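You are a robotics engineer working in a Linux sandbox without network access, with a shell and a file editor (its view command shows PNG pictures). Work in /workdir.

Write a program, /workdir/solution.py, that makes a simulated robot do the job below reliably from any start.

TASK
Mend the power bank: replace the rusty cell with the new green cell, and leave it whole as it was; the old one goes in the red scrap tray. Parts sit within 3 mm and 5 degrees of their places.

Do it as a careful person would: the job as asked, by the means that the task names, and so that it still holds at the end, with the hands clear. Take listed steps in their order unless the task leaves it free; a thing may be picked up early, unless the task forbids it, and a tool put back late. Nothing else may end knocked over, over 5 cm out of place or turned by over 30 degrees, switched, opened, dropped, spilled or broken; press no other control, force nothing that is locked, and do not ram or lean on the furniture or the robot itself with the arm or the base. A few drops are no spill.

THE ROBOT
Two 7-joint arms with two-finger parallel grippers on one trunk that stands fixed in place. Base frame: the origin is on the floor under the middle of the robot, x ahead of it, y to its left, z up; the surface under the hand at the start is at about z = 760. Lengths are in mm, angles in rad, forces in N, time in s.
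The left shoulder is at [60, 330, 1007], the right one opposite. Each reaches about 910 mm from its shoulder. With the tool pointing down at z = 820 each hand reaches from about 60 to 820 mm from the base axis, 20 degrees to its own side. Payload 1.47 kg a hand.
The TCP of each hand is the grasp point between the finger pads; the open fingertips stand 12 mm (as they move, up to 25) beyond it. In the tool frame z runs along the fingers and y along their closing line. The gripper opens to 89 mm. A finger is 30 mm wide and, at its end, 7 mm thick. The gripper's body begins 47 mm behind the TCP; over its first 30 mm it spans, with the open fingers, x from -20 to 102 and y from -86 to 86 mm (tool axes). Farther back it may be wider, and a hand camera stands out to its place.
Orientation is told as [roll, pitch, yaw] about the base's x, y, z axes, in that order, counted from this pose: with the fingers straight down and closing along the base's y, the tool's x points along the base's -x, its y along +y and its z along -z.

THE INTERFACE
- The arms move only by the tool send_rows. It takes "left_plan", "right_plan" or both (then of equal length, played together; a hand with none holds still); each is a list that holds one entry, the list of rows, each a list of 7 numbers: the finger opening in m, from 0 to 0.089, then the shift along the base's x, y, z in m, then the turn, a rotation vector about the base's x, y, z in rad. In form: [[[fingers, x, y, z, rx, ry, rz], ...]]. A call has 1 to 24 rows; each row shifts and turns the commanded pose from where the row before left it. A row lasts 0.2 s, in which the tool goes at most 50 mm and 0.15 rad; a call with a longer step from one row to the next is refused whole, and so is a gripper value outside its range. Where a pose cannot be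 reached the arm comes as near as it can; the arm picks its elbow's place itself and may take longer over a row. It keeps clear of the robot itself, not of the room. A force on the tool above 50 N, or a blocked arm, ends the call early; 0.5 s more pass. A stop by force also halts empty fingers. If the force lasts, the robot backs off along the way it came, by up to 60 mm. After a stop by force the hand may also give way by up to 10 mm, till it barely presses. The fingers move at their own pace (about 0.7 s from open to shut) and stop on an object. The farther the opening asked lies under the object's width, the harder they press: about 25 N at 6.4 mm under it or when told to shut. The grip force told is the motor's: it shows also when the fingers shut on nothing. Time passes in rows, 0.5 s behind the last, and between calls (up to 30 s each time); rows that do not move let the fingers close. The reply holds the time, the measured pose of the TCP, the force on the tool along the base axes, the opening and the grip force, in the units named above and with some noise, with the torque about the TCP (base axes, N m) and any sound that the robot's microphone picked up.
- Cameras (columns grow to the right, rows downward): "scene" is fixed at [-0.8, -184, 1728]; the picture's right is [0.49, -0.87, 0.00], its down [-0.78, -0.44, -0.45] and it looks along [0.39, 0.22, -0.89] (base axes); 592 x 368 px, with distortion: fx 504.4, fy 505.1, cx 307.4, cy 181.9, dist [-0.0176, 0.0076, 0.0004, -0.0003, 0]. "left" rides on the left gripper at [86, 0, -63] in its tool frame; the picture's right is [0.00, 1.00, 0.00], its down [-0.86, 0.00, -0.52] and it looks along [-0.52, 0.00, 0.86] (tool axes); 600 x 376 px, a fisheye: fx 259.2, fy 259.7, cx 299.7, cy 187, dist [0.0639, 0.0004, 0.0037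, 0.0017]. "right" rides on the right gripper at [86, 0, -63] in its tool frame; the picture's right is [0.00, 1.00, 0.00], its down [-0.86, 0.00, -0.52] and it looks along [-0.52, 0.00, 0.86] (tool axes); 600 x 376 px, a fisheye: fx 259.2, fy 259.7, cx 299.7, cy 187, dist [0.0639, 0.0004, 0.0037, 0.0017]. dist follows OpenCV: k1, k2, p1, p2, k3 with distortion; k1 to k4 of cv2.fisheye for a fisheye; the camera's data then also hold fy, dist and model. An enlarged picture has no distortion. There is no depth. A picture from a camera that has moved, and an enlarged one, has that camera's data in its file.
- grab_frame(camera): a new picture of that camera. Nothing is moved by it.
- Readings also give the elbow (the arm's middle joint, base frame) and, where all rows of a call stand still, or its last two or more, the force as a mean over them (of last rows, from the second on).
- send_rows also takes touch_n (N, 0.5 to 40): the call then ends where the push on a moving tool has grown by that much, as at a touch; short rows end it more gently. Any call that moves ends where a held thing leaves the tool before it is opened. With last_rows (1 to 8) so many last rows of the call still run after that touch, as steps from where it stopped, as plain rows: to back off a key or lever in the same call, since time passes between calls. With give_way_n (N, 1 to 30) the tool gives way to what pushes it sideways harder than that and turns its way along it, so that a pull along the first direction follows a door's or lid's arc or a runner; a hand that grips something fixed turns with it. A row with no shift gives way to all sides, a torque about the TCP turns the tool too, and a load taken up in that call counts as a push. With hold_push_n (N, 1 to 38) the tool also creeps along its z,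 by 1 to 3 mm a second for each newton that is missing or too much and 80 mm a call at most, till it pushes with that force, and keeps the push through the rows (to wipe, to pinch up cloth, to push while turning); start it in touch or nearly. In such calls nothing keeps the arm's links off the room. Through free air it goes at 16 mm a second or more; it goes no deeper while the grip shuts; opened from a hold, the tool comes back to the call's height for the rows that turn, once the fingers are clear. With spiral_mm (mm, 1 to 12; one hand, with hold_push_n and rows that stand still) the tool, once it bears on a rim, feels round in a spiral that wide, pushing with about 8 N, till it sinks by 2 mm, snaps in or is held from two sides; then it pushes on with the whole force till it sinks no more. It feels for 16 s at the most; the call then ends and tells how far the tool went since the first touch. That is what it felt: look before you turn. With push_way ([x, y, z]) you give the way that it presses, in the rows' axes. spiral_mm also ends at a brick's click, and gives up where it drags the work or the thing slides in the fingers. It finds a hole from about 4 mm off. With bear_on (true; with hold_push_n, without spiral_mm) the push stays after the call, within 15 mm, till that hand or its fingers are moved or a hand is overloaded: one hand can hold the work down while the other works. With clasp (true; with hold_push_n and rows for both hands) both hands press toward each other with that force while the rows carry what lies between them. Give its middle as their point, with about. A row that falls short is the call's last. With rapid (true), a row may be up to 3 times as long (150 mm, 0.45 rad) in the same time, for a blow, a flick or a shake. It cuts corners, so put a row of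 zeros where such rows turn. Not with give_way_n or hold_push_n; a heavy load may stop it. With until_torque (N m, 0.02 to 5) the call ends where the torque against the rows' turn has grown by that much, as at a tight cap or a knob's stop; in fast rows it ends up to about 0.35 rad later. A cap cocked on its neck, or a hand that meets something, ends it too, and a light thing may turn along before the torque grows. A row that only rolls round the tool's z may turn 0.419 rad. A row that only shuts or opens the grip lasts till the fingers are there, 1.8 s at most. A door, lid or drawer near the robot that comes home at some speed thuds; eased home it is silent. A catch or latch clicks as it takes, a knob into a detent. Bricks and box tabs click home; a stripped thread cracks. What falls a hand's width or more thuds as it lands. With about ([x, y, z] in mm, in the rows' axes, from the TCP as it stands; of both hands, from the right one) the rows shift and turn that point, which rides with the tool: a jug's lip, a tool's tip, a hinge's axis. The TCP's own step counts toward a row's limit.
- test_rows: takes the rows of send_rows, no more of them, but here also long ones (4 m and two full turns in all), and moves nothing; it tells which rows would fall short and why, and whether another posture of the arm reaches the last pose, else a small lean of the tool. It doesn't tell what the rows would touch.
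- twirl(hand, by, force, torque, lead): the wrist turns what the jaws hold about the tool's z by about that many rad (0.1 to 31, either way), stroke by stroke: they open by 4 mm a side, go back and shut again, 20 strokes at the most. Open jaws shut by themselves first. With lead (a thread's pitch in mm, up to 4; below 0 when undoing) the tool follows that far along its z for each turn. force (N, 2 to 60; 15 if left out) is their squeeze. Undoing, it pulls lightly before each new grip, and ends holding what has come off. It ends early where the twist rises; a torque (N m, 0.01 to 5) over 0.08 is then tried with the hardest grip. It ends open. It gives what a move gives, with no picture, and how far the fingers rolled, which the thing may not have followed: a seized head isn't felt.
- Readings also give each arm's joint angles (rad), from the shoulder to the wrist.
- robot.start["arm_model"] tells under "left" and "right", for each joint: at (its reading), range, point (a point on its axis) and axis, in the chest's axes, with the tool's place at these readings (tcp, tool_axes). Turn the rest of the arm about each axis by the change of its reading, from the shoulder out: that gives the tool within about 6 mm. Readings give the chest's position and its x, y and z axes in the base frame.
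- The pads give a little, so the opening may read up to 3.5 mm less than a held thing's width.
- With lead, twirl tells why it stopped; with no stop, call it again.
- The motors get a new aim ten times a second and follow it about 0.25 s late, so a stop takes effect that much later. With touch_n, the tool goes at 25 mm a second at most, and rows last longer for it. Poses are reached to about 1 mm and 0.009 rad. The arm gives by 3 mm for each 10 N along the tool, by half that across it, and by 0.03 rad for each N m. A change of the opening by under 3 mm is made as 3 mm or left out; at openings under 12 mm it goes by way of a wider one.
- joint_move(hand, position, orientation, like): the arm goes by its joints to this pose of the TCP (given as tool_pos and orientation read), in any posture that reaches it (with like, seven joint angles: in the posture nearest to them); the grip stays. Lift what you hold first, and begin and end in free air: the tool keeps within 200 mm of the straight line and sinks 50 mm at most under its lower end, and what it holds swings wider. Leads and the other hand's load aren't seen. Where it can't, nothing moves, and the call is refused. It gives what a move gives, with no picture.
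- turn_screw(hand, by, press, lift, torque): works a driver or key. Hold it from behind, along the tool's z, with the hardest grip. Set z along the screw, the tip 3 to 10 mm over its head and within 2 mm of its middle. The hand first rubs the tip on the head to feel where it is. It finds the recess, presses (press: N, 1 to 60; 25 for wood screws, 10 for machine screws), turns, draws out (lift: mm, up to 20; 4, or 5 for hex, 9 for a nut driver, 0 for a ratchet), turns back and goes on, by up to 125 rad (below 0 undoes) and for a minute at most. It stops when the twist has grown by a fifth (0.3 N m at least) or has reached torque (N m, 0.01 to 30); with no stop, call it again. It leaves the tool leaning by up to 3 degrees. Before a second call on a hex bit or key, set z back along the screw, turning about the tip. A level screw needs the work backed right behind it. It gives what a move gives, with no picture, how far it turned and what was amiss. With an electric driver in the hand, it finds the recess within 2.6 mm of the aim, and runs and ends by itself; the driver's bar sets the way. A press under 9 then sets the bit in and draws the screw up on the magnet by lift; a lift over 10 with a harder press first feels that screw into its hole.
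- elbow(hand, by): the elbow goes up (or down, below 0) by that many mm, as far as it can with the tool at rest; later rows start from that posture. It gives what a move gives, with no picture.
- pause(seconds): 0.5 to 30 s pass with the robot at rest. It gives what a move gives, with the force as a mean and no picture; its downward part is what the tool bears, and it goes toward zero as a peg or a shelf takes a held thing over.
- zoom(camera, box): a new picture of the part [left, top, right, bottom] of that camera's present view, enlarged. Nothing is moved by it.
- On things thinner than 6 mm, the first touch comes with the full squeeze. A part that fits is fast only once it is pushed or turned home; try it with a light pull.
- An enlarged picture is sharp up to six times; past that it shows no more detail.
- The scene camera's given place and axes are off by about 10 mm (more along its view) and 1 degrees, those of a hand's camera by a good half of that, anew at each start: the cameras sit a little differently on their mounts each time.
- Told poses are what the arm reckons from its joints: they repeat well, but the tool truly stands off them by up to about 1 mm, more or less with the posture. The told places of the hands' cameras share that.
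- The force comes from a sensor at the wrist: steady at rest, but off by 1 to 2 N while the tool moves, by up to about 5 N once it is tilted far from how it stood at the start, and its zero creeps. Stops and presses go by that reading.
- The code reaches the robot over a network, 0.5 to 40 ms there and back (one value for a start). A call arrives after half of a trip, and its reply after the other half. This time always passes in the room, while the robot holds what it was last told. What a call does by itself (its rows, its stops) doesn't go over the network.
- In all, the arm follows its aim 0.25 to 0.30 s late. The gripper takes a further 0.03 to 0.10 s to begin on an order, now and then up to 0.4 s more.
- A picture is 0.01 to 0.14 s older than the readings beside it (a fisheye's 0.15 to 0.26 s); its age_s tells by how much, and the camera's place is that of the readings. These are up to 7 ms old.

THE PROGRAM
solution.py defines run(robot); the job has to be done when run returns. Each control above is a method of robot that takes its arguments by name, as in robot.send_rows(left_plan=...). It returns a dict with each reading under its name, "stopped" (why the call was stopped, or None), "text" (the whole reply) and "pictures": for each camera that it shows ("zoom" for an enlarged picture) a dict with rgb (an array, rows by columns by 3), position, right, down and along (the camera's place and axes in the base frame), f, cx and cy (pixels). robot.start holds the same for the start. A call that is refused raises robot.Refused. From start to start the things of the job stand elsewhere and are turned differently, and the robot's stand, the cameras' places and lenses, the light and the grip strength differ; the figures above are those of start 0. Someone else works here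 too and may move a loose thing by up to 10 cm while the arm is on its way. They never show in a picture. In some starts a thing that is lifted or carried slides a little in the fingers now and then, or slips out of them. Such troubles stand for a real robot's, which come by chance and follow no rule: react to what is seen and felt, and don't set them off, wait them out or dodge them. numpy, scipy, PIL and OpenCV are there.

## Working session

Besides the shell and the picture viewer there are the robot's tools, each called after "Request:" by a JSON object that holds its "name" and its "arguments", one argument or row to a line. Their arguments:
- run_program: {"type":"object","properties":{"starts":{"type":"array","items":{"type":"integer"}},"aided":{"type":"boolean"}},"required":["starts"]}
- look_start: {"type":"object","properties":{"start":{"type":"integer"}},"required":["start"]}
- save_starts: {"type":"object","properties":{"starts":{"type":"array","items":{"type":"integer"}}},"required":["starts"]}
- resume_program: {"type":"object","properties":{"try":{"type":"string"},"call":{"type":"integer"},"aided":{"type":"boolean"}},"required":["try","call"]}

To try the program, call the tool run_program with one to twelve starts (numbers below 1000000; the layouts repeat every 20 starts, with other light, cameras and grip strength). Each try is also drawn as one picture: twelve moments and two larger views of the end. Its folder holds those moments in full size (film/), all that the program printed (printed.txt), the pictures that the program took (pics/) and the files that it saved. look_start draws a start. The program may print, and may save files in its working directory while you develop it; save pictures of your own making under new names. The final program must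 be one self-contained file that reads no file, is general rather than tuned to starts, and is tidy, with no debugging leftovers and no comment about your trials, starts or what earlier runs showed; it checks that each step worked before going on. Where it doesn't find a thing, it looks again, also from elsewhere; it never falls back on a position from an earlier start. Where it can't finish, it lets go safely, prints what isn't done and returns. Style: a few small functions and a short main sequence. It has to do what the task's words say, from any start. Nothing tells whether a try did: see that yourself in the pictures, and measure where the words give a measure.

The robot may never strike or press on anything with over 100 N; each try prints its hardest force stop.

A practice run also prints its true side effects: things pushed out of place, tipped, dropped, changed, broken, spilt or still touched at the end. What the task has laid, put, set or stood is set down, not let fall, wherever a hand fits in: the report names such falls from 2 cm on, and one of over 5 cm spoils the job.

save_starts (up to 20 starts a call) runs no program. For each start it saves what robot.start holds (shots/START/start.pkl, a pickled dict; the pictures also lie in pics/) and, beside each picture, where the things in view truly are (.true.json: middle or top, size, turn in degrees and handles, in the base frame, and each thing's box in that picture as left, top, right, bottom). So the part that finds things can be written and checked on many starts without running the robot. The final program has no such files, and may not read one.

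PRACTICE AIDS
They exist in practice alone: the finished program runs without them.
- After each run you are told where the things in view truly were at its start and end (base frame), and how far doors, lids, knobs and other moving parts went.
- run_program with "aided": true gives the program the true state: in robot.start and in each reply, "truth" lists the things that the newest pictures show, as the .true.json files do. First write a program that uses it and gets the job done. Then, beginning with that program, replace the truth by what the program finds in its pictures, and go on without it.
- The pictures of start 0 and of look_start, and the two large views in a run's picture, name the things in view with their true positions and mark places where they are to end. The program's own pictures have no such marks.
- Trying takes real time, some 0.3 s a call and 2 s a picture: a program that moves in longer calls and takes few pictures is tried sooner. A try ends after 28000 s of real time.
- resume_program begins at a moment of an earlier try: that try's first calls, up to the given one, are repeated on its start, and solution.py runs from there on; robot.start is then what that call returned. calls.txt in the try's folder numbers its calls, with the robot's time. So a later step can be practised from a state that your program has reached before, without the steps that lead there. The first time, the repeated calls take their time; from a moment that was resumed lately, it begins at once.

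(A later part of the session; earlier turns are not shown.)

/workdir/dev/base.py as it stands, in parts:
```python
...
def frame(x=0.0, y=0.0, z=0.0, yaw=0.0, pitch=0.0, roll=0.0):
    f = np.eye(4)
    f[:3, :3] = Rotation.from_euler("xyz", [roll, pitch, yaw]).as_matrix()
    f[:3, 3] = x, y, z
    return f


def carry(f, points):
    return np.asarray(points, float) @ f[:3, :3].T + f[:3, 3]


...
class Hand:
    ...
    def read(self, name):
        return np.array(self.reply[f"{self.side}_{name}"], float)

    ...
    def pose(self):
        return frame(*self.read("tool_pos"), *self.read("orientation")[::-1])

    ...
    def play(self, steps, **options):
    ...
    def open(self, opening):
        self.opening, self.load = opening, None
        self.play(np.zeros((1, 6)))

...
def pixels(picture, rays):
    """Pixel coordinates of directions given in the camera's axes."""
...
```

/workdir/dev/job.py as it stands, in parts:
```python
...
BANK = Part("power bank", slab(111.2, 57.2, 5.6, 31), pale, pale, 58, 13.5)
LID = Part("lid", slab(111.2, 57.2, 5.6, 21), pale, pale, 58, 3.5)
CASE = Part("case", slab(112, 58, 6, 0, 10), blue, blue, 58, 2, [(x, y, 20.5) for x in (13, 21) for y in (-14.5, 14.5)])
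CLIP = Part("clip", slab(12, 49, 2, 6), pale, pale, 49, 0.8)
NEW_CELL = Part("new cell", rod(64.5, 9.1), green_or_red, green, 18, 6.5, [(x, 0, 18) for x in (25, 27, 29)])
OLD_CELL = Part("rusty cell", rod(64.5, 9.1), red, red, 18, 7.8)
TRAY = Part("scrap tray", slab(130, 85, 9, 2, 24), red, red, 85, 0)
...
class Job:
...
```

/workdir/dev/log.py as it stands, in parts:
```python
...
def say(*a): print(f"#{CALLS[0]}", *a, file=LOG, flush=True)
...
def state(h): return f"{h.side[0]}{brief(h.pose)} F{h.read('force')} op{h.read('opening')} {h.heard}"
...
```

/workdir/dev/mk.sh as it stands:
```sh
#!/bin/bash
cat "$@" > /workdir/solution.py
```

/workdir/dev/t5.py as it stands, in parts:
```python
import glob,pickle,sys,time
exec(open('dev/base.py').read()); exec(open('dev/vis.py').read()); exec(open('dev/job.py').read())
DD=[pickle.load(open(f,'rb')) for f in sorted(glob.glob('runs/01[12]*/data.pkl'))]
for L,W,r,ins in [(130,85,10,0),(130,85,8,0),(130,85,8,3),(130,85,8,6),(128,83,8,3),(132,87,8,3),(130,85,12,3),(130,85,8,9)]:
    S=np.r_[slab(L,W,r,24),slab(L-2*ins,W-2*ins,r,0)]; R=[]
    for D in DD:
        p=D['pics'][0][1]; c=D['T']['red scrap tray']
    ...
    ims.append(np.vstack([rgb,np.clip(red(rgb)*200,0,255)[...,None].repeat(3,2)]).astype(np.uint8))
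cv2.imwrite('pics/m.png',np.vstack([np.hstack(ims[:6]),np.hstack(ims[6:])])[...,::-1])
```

```bash
cd /workdir && echo "--0"; grep "fit\|calibrate" runs/016_start0/log.txt | cut -c1-200 | head -8; echo "--4"; tail -14 runs/016_start4/log.txt | grep -v "  fit" | cut -c1-330; echo "--18"; grep -v "spot\|  fit" runs/016_start18/log.txt | tail -22 | cut -c1-300; echo "--15"; awk -F'[# ]' '$2>125' runs/016_start15/log.txt | grep -v "  fit \|spot\|follow" | cut -c1-250 | head -16; grep find_leaf runs/016_start15/log.txt | cut -c100-
```

```text
--0
#18         fit (397.4 -236.0 770.1 y162.3 p-0.0) 1.00
#21         fit (398.7 -236.5 767.6 y161.6 p-0.0) 1.00
#25         fit (398.0 -235.4 768.7 y161.7 p-0.0) 1.00
#29         fit (406.2 -220.9 769.7 y157.7 p-0.0) 0.45
#29 calibrate [(385.5 -230.5 760.0 y160.6 p-0.0)] -> None 
#41         fit (398.0 -236.1 769.4 y162.8 p-0.0) 1.00
#44         fit (398.7 -236.5 767.7 y161.6 p-0.0) 1.00
#48         fit (398.1 -235.4 768.5 y161.9 p-0.0) 1.00
--4
#61 measure [clip (480.3 -260.5 805.7 y90.2 p-25.7)] -> (480.5 -261.0 805.4 y90.5 p-25.7) 
#61 measure [clip (480.1 -233.4 818.6 y-89.8 p25.7)] -> (480.3 -223.1 823.6 y-89.7 p25.7) 
#61 measure [clip (480.0 -195.6 836.8 y-89.8 p25.7)] -> None 
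#63 travel [(480.3 -246.3 871.8 y90.5 p-25.7)] -> None r(479.6 -245.6 872.0 y90.5 p-25.6) F[-0.1  0.3  0. ] op70.1 
#66 feel [(480.3 -232.4 843.0 y90.5 p-25.7) 3] -> 0.1 r(480.9 -232.9 842.9 y90.5 p-25.6) F[0.5 0.4 0. ] op61.1 
#67 grip [clip] -> True r(480.7 -232.9 842.9 y90.7 p-25.6) F[-0.4  0.2  0.5] op48.7 
#68       reply 87.5 ['stopped in row 7 (right hand): the held thing left the tool; the commanded pose is now the measured one']
#68  draw_off [clip] RAISED Slipped('the clip slipped out of the fingers')
--18
#17 find [power bank] -> (589.7 -98.4 760.0 y90.0 p-0.0) 
#20  travel [(499.7 -158.4 991.0 y90.0 p-0.0)] -> None r(500.0 -159.0 991.6 y90.4 p-0.3) F[ 0.1 -0.2 -0.1] op88.8 
#22       truth bank case [599 -92 773] -89/0; reen cell [497 122 769] 143/0;  bank lid [599 -92 780] -89/0
#23  travel [(659.7 -148.4 991.0 y90.0 p-0.0)] -> None r(659.9 -148.9 990.9 y89.8 p-0.2) F[ 0.5  0.  -0.8] op88.8 
#25       truth bank case [599 -92 773] -89/0; reen cell [497 122 769] 143/0;  bank lid [599 -92 780] -89/0
#27  travel [(589.7 -148.4 891.0 y90.0 p-0.0)] -> None r(591.0 -148.9 891.6 y89.9 p0.2) F[ 0.1 -0.4  0.2] op88.8 
#29       truth bank case [599 -92 773] -89/0; reen cell [497 122 769] 143/0;  bank lid [599 -92 780] -89/0
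#33  travel [(579.7 -178.4 901.0 y179.9 p-0.0)] -> None r(580.1 -178.1 901.1 y179.6 p-0.4) F[0.6 0.2 0.1] op88.8 
#35       truth bank case [599 -92 773] -89/0; reen cell [497 122 769] 143/0;  bank lid [599 -92 780] -89/0
#39  travel [(589.7 -148.4 891.0 y-90.1 p-0.0)] -> None r(589.1 -149.1 891.3 y-89.7 p0.3) F[0.5 0.2 0.3] op88.8 
#41       truth bank case [599 -92 773] -89/0; reen cell [497 122 769] 143/0;  bank lid [599 -92 780] -89/0
#41 calibrate [(589.7 -98.4 760.0 y90.0 p-0.0)] -> (599.1 -92.0 760.0 y90.4 p-0.0) (np.float64(0.2883804920714653), array([ 4.1,  2. , -2.4,  0.2,  0.5, -0.2,  6.4, -9.5,  0.4]))
#41 find_leaflet [[pic (245.7 -135.5 1166.5 y-90.2 p-0.2)] (486.4 265.1 760.0 y77.8 p-0.0)] -> None [561.0 -146.0]
#44   travel [(599.1 -92.0 836.9 y90.4 p-0.0)] -> None r(599.1 -91.5 836.7 y90.5 p-0.1) F[0.3 0.4 0.1] op74.0 
#46       truth bank case [599 -92 773] -89/0; reen cell [497 122 769] 143/0;  bank lid [599 -92 780] -89/0
#46   measure [power bank (599.1 -92.0 760.0 y90.4 p-0.0)] -> (599.0 -92.1 760.0 y90.9 p-0.0) 
#46  follow [power bank (599.1 -92.0 760.0 y90.4 p-0.0)  []] -> (599.0 -92.1 760.0 y90.9 p-0.0) 
#48  feel [(599.0 -92.1 794.9 y90.9 p-0.0) 3] -> -0.4 r(599.5 -92.7 794.5 y91.0 p-0.1) F[ 0.1  0.1 -0.2] op74.0 
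#49  grip [power bank] -> True r(599.6 -92.6 794.6 y91.0 p0.0) F[0.3 0.  0. ] op58.0 
#49 take [power bank (599.1 -92.0 760.0 y90.4 p-0.0)] -> [(599.0 -92.1 760.0 y90.9 p-0.0) (0.0 0.0 34.9 y-0.0 p-0.0)] 
#51       reply 64.8 ['stopped in row 6 (right hand): the held thing left the tool; the commanded pose is now the measured one']
#51  travel [(491.0 -401.2 833.4 y90.0 p-25.8)] RAISED Slipped('the power bank slipped out of the fingers')
--15
#127       truth bank case [340 -312 773] 90/0; reen cell [499 -138 769] 25/69; reen cell [325 -328 772] 90/9; cell clip [434 -491 763] 90/0; cell clip [435 -430 763] 90/0;  bank lid [339 -470 770] 90/0; usty cell [317 10 885] -18/9
#127 find [scrap tray (319.0 160.2 760.0 y98.1 p-0.0)] -> (326.8 147.4 760.0 y98.1 p-0.0) 
#129  travel [(328.5 135.5 805.0 y-81.9 p-0.0)] -> None r(327.9 136.0 806.1 y-81.6 p0.2) F[-0.2  0.8 -0.2] op18.0 
#130  feel [(328.5 135.5 791.0 y-81.9 p-0.0)] -> 7.1 r(328.2 135.1 798.1 y-81.7 p0.2) F[0.2 0.5 0.2] op17.6 
#130 set_down [rusty cell (328.5 135.5 793.0 y-81.9 p-0.0) (0.0 0.0 33.0 y-0.0 p-0.0) 764.0] -> 1.1 
#134       truth bank case [340 -312 773] 90/0; reen cell [499 -138 769] 25/69; reen cell [325 -328 772] 90/9;  bank lid [339 -470 770] 90/0; usty cell [327 138 773] -82/9
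#137   travel [(494.7 -127.2 833.7 y-154.8 p-0.0)] -> None r(495.5 -127.4 836.9 y-155.0 p1.4) F[-10.9  -0.7  11.4] op33.8 
#139       truth bank case [340 -312 773] 90/0; reen cell [618 -863 769] 9/51;  bank lid [339 -470 770] 90/0; usty cell [327 138 773] -82/9
#139   measure [new cell (494.7 -127.2 760.0 y25.2 p-0.0)] -> None 
#141       truth bank case [340 -312 773] 90/0; reen cell [640 -995 769] 7/103; reen cell [325 -328 772] 90/9; cell clip [434 -491 763] 90/0; cell clip [435 -430 763] 90/0;  bank lid [339 -470 770] 90/0; usty cell [327 138 773] -82/9
#143    travel [(330.0 -140.0 1100.0 y-0.0 p-0.0)] -> None r(329.1 -140.2 1101.4 y0.3 p-0.1) F[0.2 0.3 0.4] op33.8 
#145       truth bank case [340 -312 773] 90/0; reen cell [640 -995 769] 7/103; reen cell [325 -328 772] 90/9; cell clip [434 -491 763] 90/0; cell clip [435 -430 763] 90/0;  bank lid [339 -470 770] 90/0; usty cell [327 138 773] -82/9
#146    travel [(400.0 -330.0 1100.0 y-39.1 p-0.0)] -> None r(399.8 -329.1 1101.2 y-39.3 p-0.1) F[-0.3  0.7 -0.2] op33.8 
#148       truth bank case [340 -312 773] 90/0; reen cell [640 -995 769] 7/103; reen cell [325 -328 772] 90/9; cell clip [434 -491 763] 90/0; cell clip [435 -430 763] 90/0;  bank lid [339 -470 770] 90/0; usty cell [327 138 773] -82/9
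#149    travel [(300.0 20.0 1100.0 y-0.0 p-0.0)] -> None r(299.7 20.8 1100.9 y-0.4 p0.3) F[-0.1  0.3 -0.2] op33.8 
#151       truth bank case [340 -312 773] 90/0; reen cell [640 -995 769] 7/103; reen cell [325 -328 772] 90/9; cell clip [434 -491 763] 90/0; cell clip [435 -430 763] 90/0;  bank lid [339 -470 770] 90/0; usty cell [327 138 773] -82/9
400.5 -59.0]
[409.5 -71.0]
```

View /workdir/runs/016_start15/film.png

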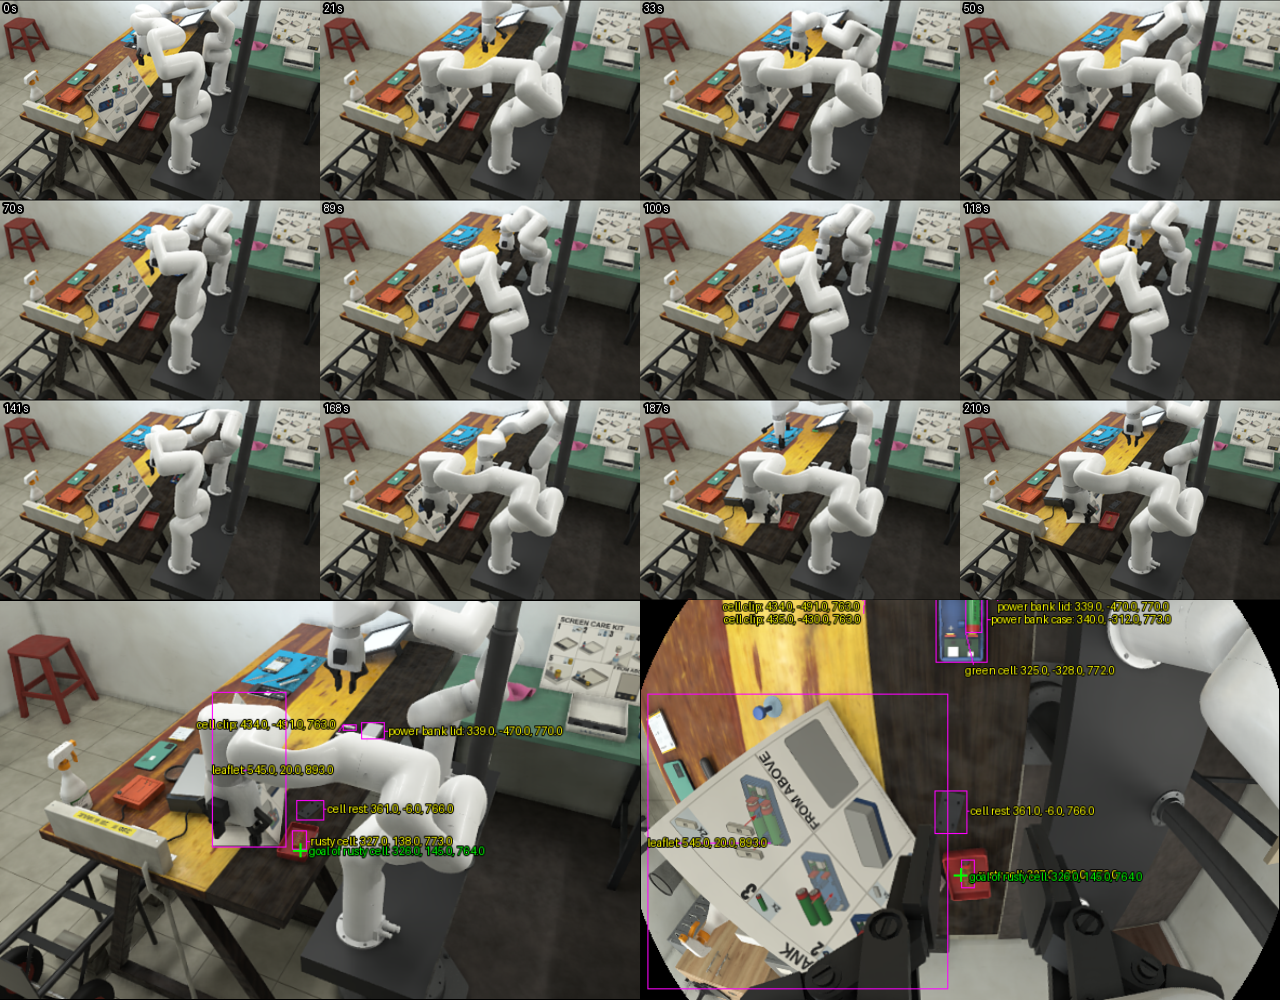

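```bash
cd /workdir && sed -n '64,70p' runs/016_start4/calls.txt | cut -c1-200; cat > dev/m2.py <<'E'


def run(robot):
    job = Job(robot); R=job.right; L=job.left
    R.open(0); say(state(R), R.read('grip_force'), L.read('grip_force'))
    up = R.pose[:3,2]/1000
    for i in range(14):
        R.play([[*up,0,0,0],[0]*6,[0]*6]); L.reply=R.reply
        say(state(R), R.read('grip_force'), state(L), L.reply['left_moment'])
        if R.heard or R.read('opening')<40: break
E
dev/mk.sh dev/base.py dev/vis.py dev/job.py dev/m2.py dev/log.py
```

```text
64 82.4 s send_rows
65 83.1 s send_rows
66 84.5 s send_rows
67 85.9 s send_rows
68 87.5 s send_rows
```

Request:
{"name": "resume_program", "arguments": {
  "try": "016_start4",
  "call": 66,
  "aided": true
}}

```text
start 4: the program ran to its end; ended at 84 s after 0 calls; force stops 0; side effects: bank case is still touched; picture: runs/017_start4/film.png
truly, at the start (base frame, mm): power bank case middle [513.0, -93.0, 773.0], turned -108.0 degrees; green cell middle [694.0, -102.0, 769.0], turned -147.0 degrees; power bank lid middle [513.0, -93.0, 780.0], turned -108.0 degrees; red scrap tray top [477.0, 269.0, 764.0], turned -93.0 degrees; cell rest middle [448.0, 118.0, 766.0], turned -105.0 degrees; red scrap tray middle [477.0, 269.0, 772.0], turned -93.0 degrees; leaflet middle [644.0, 233.0, 893.0], turned -89.0 degrees; suction cup middle [800.0, -110.0, 781.0], turned 90.0 degrees
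truly, at the end (base frame, mm): power bank case middle [480.0, -224.0, 813.0], turned 90.0 degrees; green cell middle [694.0, -102.0, 769.0], turned -147.0 degrees; green cell middle [466.0, -238.0, 804.0], turned 90.0 degrees; cell clip middle [480.0, -262.0, 808.0], turned 90.0 degrees; cell clip middle [480.0, -224.0, 826.0], turned 90.0 degrees; power bank lid middle [480.0, -379.0, 770.0], turned 90.0 degrees; rusty cell middle [495.0, -238.0, 805.0], turned 90.0 degrees; red scrap tray top [477.0, 269.0, 764.0], turned -93.0 degrees; cell rest middle [448.0, 118.0, 766.0], turned -105.0 degrees; suction cup middle [800.0, -110.0, 781.0], turned 90.0 degrees
Traceback (most recent call last):
  File "solution.py", line 691, in run
    _run(Spy(robot))
    ~~~~^^^^^^^^^^^^
  File "solution.py", line 623, in run
    job = Job(robot); R=job.right; L=job.left
  File "solution.py", line 289, in __init__
    self.lens = robot.start["pictures"]["right"]
                ~~~~~~~~~~~~~~~~~~~~~~~^^^^^^^^^
KeyError: 'right'
```

```bash
cd /workdir && sed -i 's/job = Job(robot); R=job.right; L=job.left/R=Hand(robot,"right"); L=Hand(robot,"left")/' dev/m2.py && dev/mk.sh dev/base.py dev/vis.py dev/job.py dev/m2.py dev/log.py
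```

```text
(no output)
```

Request:
{"name": "resume_program", "arguments": {
  "try": "016_start4",
  "call": 66,
  "aided": true
}}

```text
start 4: the program ran to its end; ended at 99 s after 12 calls; force stops 0; side effects: bank case is still touched; bank clip is still touched; picture: runs/018_start4/film.png
truly, at the start (base frame, mm): power bank case middle [513.0, -93.0, 773.0], turned -108.0 degrees; green cell middle [694.0, -102.0, 769.0], turned -147.0 degrees; power bank lid middle [513.0, -93.0, 780.0], turned -108.0 degrees; red scrap tray top [477.0, 269.0, 764.0], turned -93.0 degrees; cell rest middle [448.0, 118.0, 766.0], turned -105.0 degrees; red scrap tray middle [477.0, 269.0, 772.0], turned -93.0 degrees; leaflet middle [644.0, 233.0, 893.0], turned -89.0 degrees; suction cup middle [800.0, -110.0, 781.0], turned 90.0 degrees
truly, at the end (base frame, mm): power bank case middle [480.0, -224.0, 813.0], turned 90.0 degrees; green cell middle [694.0, -102.0, 769.0], turned -147.0 degrees; green cell middle [466.0, -238.0, 804.0], turned 90.0 degrees; cell clip middle [480.0, -262.0, 808.0], turned 90.0 degrees; cell clip middle [480.0, -229.0, 836.0], turned 90.0 degrees; power bank lid middle [480.0, -379.0, 770.0], turned 90.0 degrees; rusty cell middle [495.0, -238.0, 805.0], turned 90.0 degrees; cell rest middle [448.0, 118.0, 766.0], turned -105.0 degrees; suction cup middle [800.0, -110.0, 781.0], turned 90.0 degrees
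```

```bash
cd /workdir && cat $(ls -d runs/*_start4 | tail -1)/log.txt | cut -c1-220
```

```text
#1 r(480.7 -232.8 842.9 y90.7 p-25.5) F[-0.2  0.   0.5] op48.7  27.8 23.6
#2 r(480.6 -232.7 843.5 y90.6 p-25.5) F[0.1 0.1 0. ] op48.7  27.4 l(480.1 -203.8 801.1 y90.0 p64.1) F[0.1 0.4 0. ] op60.1  [0.03, 0.0, -0.02]
#3 r(480.4 -233.1 843.9 y90.6 p-25.5) F[ 0.4  1.3 -1.5] op48.7  27.7 l(480.0 -204.4 801.5 y90.0 p64.1) F[-0.2 -0.7  1.6] op60.1  [0.04, 0.0, -0.01]
#4 r(480.4 -233.9 844.2 y90.6 p-25.5) F[-0.1  2.2 -2.1] op48.7  27.6 l(479.9 -204.9 802.2 y89.9 p64.2) F[ 0.2 -2.1  2.7] op60.1  [0.08, 0.01, -0.02]
#5 r(480.5 -233.5 844.7 y90.6 p-25.5) F[ 0.6  1.1 -5.1] op48.7  28.3 l(480.0 -204.5 802.7 y90.0 p64.3) F[-0.3 -0.8  3.6] op60.1  [0.01, 0.0, -0.02]
#6 r(480.8 -234.0 845.5 y90.7 p-25.5) F[-0.2  2.5 -5.1] op48.7  28.1 l(480.3 -205.2 803.0 y90.0 p64.3) F[ 0.1 -2.   3.7] op60.1  [0.04, 0.01, 0.0]
#7 r(480.7 -234.4 846.6 y90.6 p-25.5) F[ 0.1  2.3 -6.2] op48.7  27.6 l(480.3 -205.6 804.3 y90.0 p64.3) F[-0.1 -2.2  5.1] op60.1  [0.05, 0.0, 0.02]
#8 r(480.8 -235.3 847.3 y90.6 p-25.4) F[ 0.1  2.7 -6.6] op48.7  28.3 l(480.4 -206.2 804.8 y89.9 p64.4) F[ 0.  -2.7  5.8] op60.1  [0.06, 0.01, 0.01]
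#9 r(480.6 -235.7 847.8 y90.6 p-25.4) F[ 0.2  3.2 -7.1] op48.7  27.7 l(480.2 -206.6 805.2 y90.0 p64.4) F[-0.2 -2.9  6.4] op60.1  [0.07, 0.01, 0.03]
#10 r(480.5 -235.9 848.1 y90.6 p-25.4) F[ 0.4  3.1 -7.8] op48.7  27.7 l(479.9 -206.9 805.6 y89.9 p64.5) F[-0.4 -3.2  6.5] op60.1  [0.06, 0.01, 0.03]
#11 r(479.9 -236.0 848.7 y90.6 p-25.4) F[ 0.8  3.2 -8.6] op48.7  27.3 l(479.8 -207.3 806.3 y89.9 p64.5) F[-0.8 -3.1  7.4] op60.1  [0.02, 0.0, 0.02]
#12       reply 98.6 ['heard: pop']
#12 r(480.9 -237.7 853.6 y90.6 p-25.6) F[ 0.6  0.4 -0.1] op48.7 heard: pop 27.9 l(479.8 -204.4 800.7 y90.0 p64.0) F[-0.3  0.1 -1.1] op60.1  [0.09, -0.02, 0.04]
```

```bash
cd /workdir && grep -h "grip \[case\] -> True l" runs/01[456]*/log.txt | cut -c1-120; cat > dev/ov.py <<'E'
import pickle,sys,re,os
exec(open('dev/base.py').read()); exec(open('dev/vis.py').read()); exec(open('dev/job.py').read())
def load(run):
    S={}
    for n,meta,cam,hand in pickle.load(open(f'{run}/shots.pkl','rb')):
        for kind in ('zoom','right'):
            f=f'{run}/pics/{n:03d}_{kind}.png'
            if os.path.exists(f): S[n]=({**meta,'rgb':cv2.imread(f)[...,::-1].copy()},cam,hand)
    return S
def draw(p,cam,pts,im=None,col=(255,255,0)):
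    im=p['rgb'].copy() if im is None else im
    uv=pixels(p,carry(np.linalg.inv(cam),pts)); cv2.polylines(im,[cv2.convexHull((uv*16).astype(np.int32))],True,col,1,cv2.LINE_AA,4); return im
def grid(ims,n,size=450):
    ims=[cv2.resize(i,(size,int(size*i.shape[0]/i.shape[1])),interpolation=cv2.INTER_AREA) for i in ims]
    ims=[np.pad(i,((0,size-i.shape[0]),(0,0),(0,0))) for i in ims]
    ims+= [ims[0]*0]*(-len(ims)%n)
    cv2.imwrite('pics/m.png',np.vstack([np.hstack(ims[i:i+n]) for i in range(0,len(ims),n)])[...,::-1])
if __name__=='__main__':
    run=sys.argv[1]; S=load(run); ims=[]
    PARTS={p.name:p for p in (BANK,LID,CASE,CLIP,NEW_CELL,OLD_CELL,TRAY)}
    for n in map(int,sys.argv[2:]):
        p,cam,_=S[n]; im=p['rgb'].copy()
        for l in open(f'{run}/log.txt'):
            m=re.match(rf'#{n} +measure \[([a-z ]+) \(.*-> \(([-\d.]+) ([-\d.]+) ([-\d.]+) y([-\d.]+) p([-\d.]+)',l)
            if m:
                v=list(map(float,m.groups()[1:])); draw(p,cam,carry(frame(*v[:3],*np.radians(v[3:])),PARTS[m[1]].outline),im)
        cv2.putText(im,str(n),(5,25),0,.8,(255,255,0),2); ims.append(im)
    grid(ims,min(len(ims),3) if len(ims)<7 else 4,500 if len(ims)<7 else 400)
E
python3 dev/ov.py runs/015_start2 170 176 214 111 151 218
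```

```text
#50 grip [case] -> True l(439.9 -435.6 802.2 y90.0 p64.1) F[0.7 0.2 0.2] op58.4 
#51 grip [case] -> True l(439.7 -441.5 802.1 y90.6 p64.5) F[1.5 1.7 0.2] op58.4 
#52 grip [case] -> True l(339.6 -295.9 802.6 y89.5 p64.4) F[ 0.2 -0.2  0.2] op58.7 
#50 grip [case] -> True l(480.1 -203.6 800.8 y90.0 p64.1) F[-0.4  0.8  0.4] op60.1 Traceback (most recent call last):
  File "/workdir/dev/ov.py", line 22, in <module>
    p,cam,_=S[n]; im=p['rgb'].copy()
            ~^^^
KeyError: 176
```

View /workdir/pics/m.png

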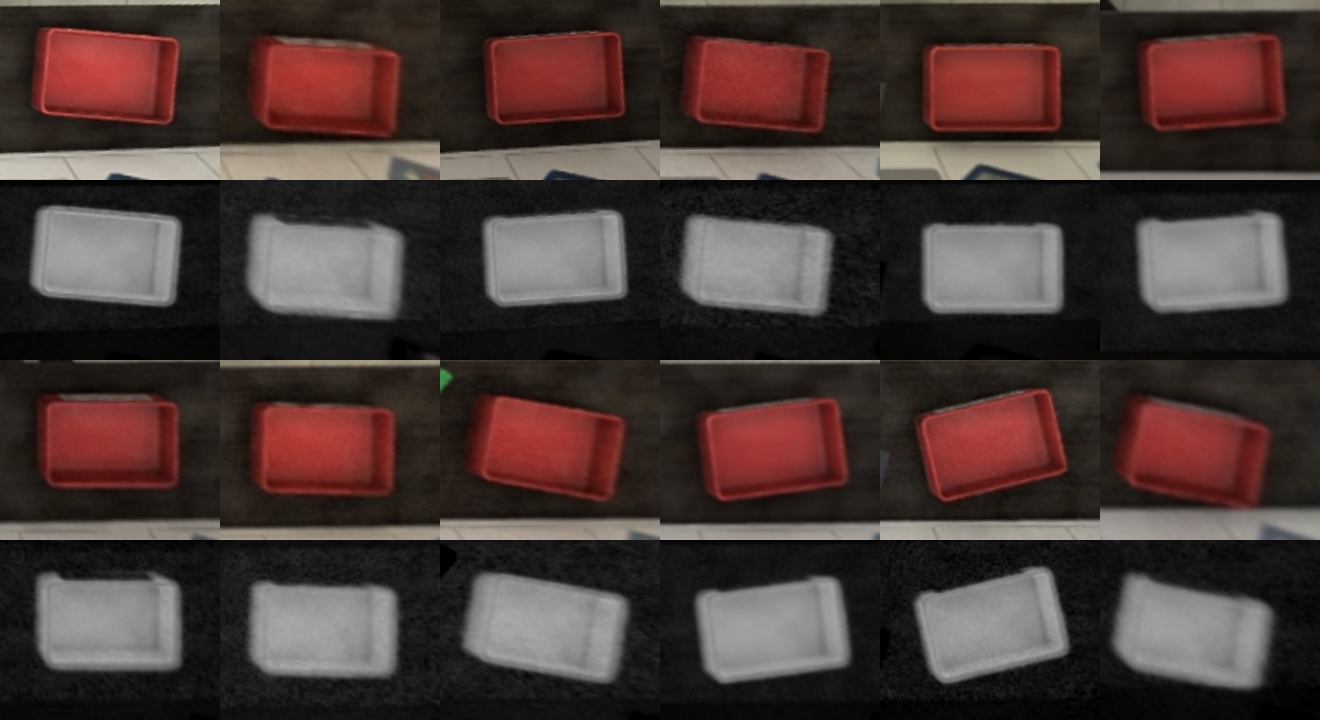

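```bash
cd /workdir && ls runs/015_start2/pics/*.png | xargs -n1 basename | tr '\n' ' '; python3 -c "
import pickle; print([s[0] for s in pickle.load(open('runs/015_start2/shots.pkl','rb'))])"
```

```text
000_left.png 000_right.png 000_scene.png 007_right.png 010_right.png 012_right.png 014_right.png 020_zoom.png 024_zoom.png 028_zoom.png 033_zoom.png 038_zoom.png 044_zoom.png 055_zoom.png 075_zoom.png 129_zoom.png 131_zoom.png 134_zoom.png 151_right.png 159_right.png 167_zoom.png 170_zoom.png 179_zoom.png 181_zoom.png 194_zoom.png 199_zoom.png 206_zoom.png 210_zoom.png 235_zoom.png 240_zoom.png 247_zoom.png 251_zoom.png 270_zoom.png 276_zoom.png 282_zoom.png 286_zoom.png 288_right.png 295_right.png 301_zoom.png 303_right.png 308_right.png 314_zoom.png 316_right.png 321_right.png 327_zoom.png 329_right.png 334_right.png 340_zoom.png 342_right.png 347_right.png 353_zoom.png 355_right.png 360_right.png [6, 8, 10, 12, 17, 20, 24, 28, 32, 37, 46, 62, 106, 108, 111, 126, 133, 140, 143, 151, 153, 165, 170, 176, 180, 203, 208, 214, 218, 236, 241, 247, 251, 253, 259, 264, 266, 271, 276, 278, 283, 288, 290, 295, 300, 302, 307, 312, 314, 319]
```

```bash
cd /workdir && python3 - <<'E'
s=open('dev/ov.py').read()
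i=s.index("    S={}"); k=s.index("def draw")
s=s[:i]+'''    import glob
    files=sorted((f for f in glob.glob(f'{run}/pics/*.png') if not os.path.basename(f).startswith('000')),key=lambda f:int(os.path.basename(f).split('_')[0]))
    shots=pickle.load(open(f'{run}/shots.pkl','rb'))
    if len(files)!=len(shots): print('picture count differs',len(files),len(shots))
    return {n:({**meta,'rgb':cv2.imread(f)[...,::-1].copy()},cam,hand) for f,(n,meta,cam,hand) in zip(files,shots)}
'''+s[k:]
open('dev/ov.py','w').write(s)
E
python3 dev/ov.py runs/015_start2 170 176 214 111 151 218
```

```text
(no output)
```

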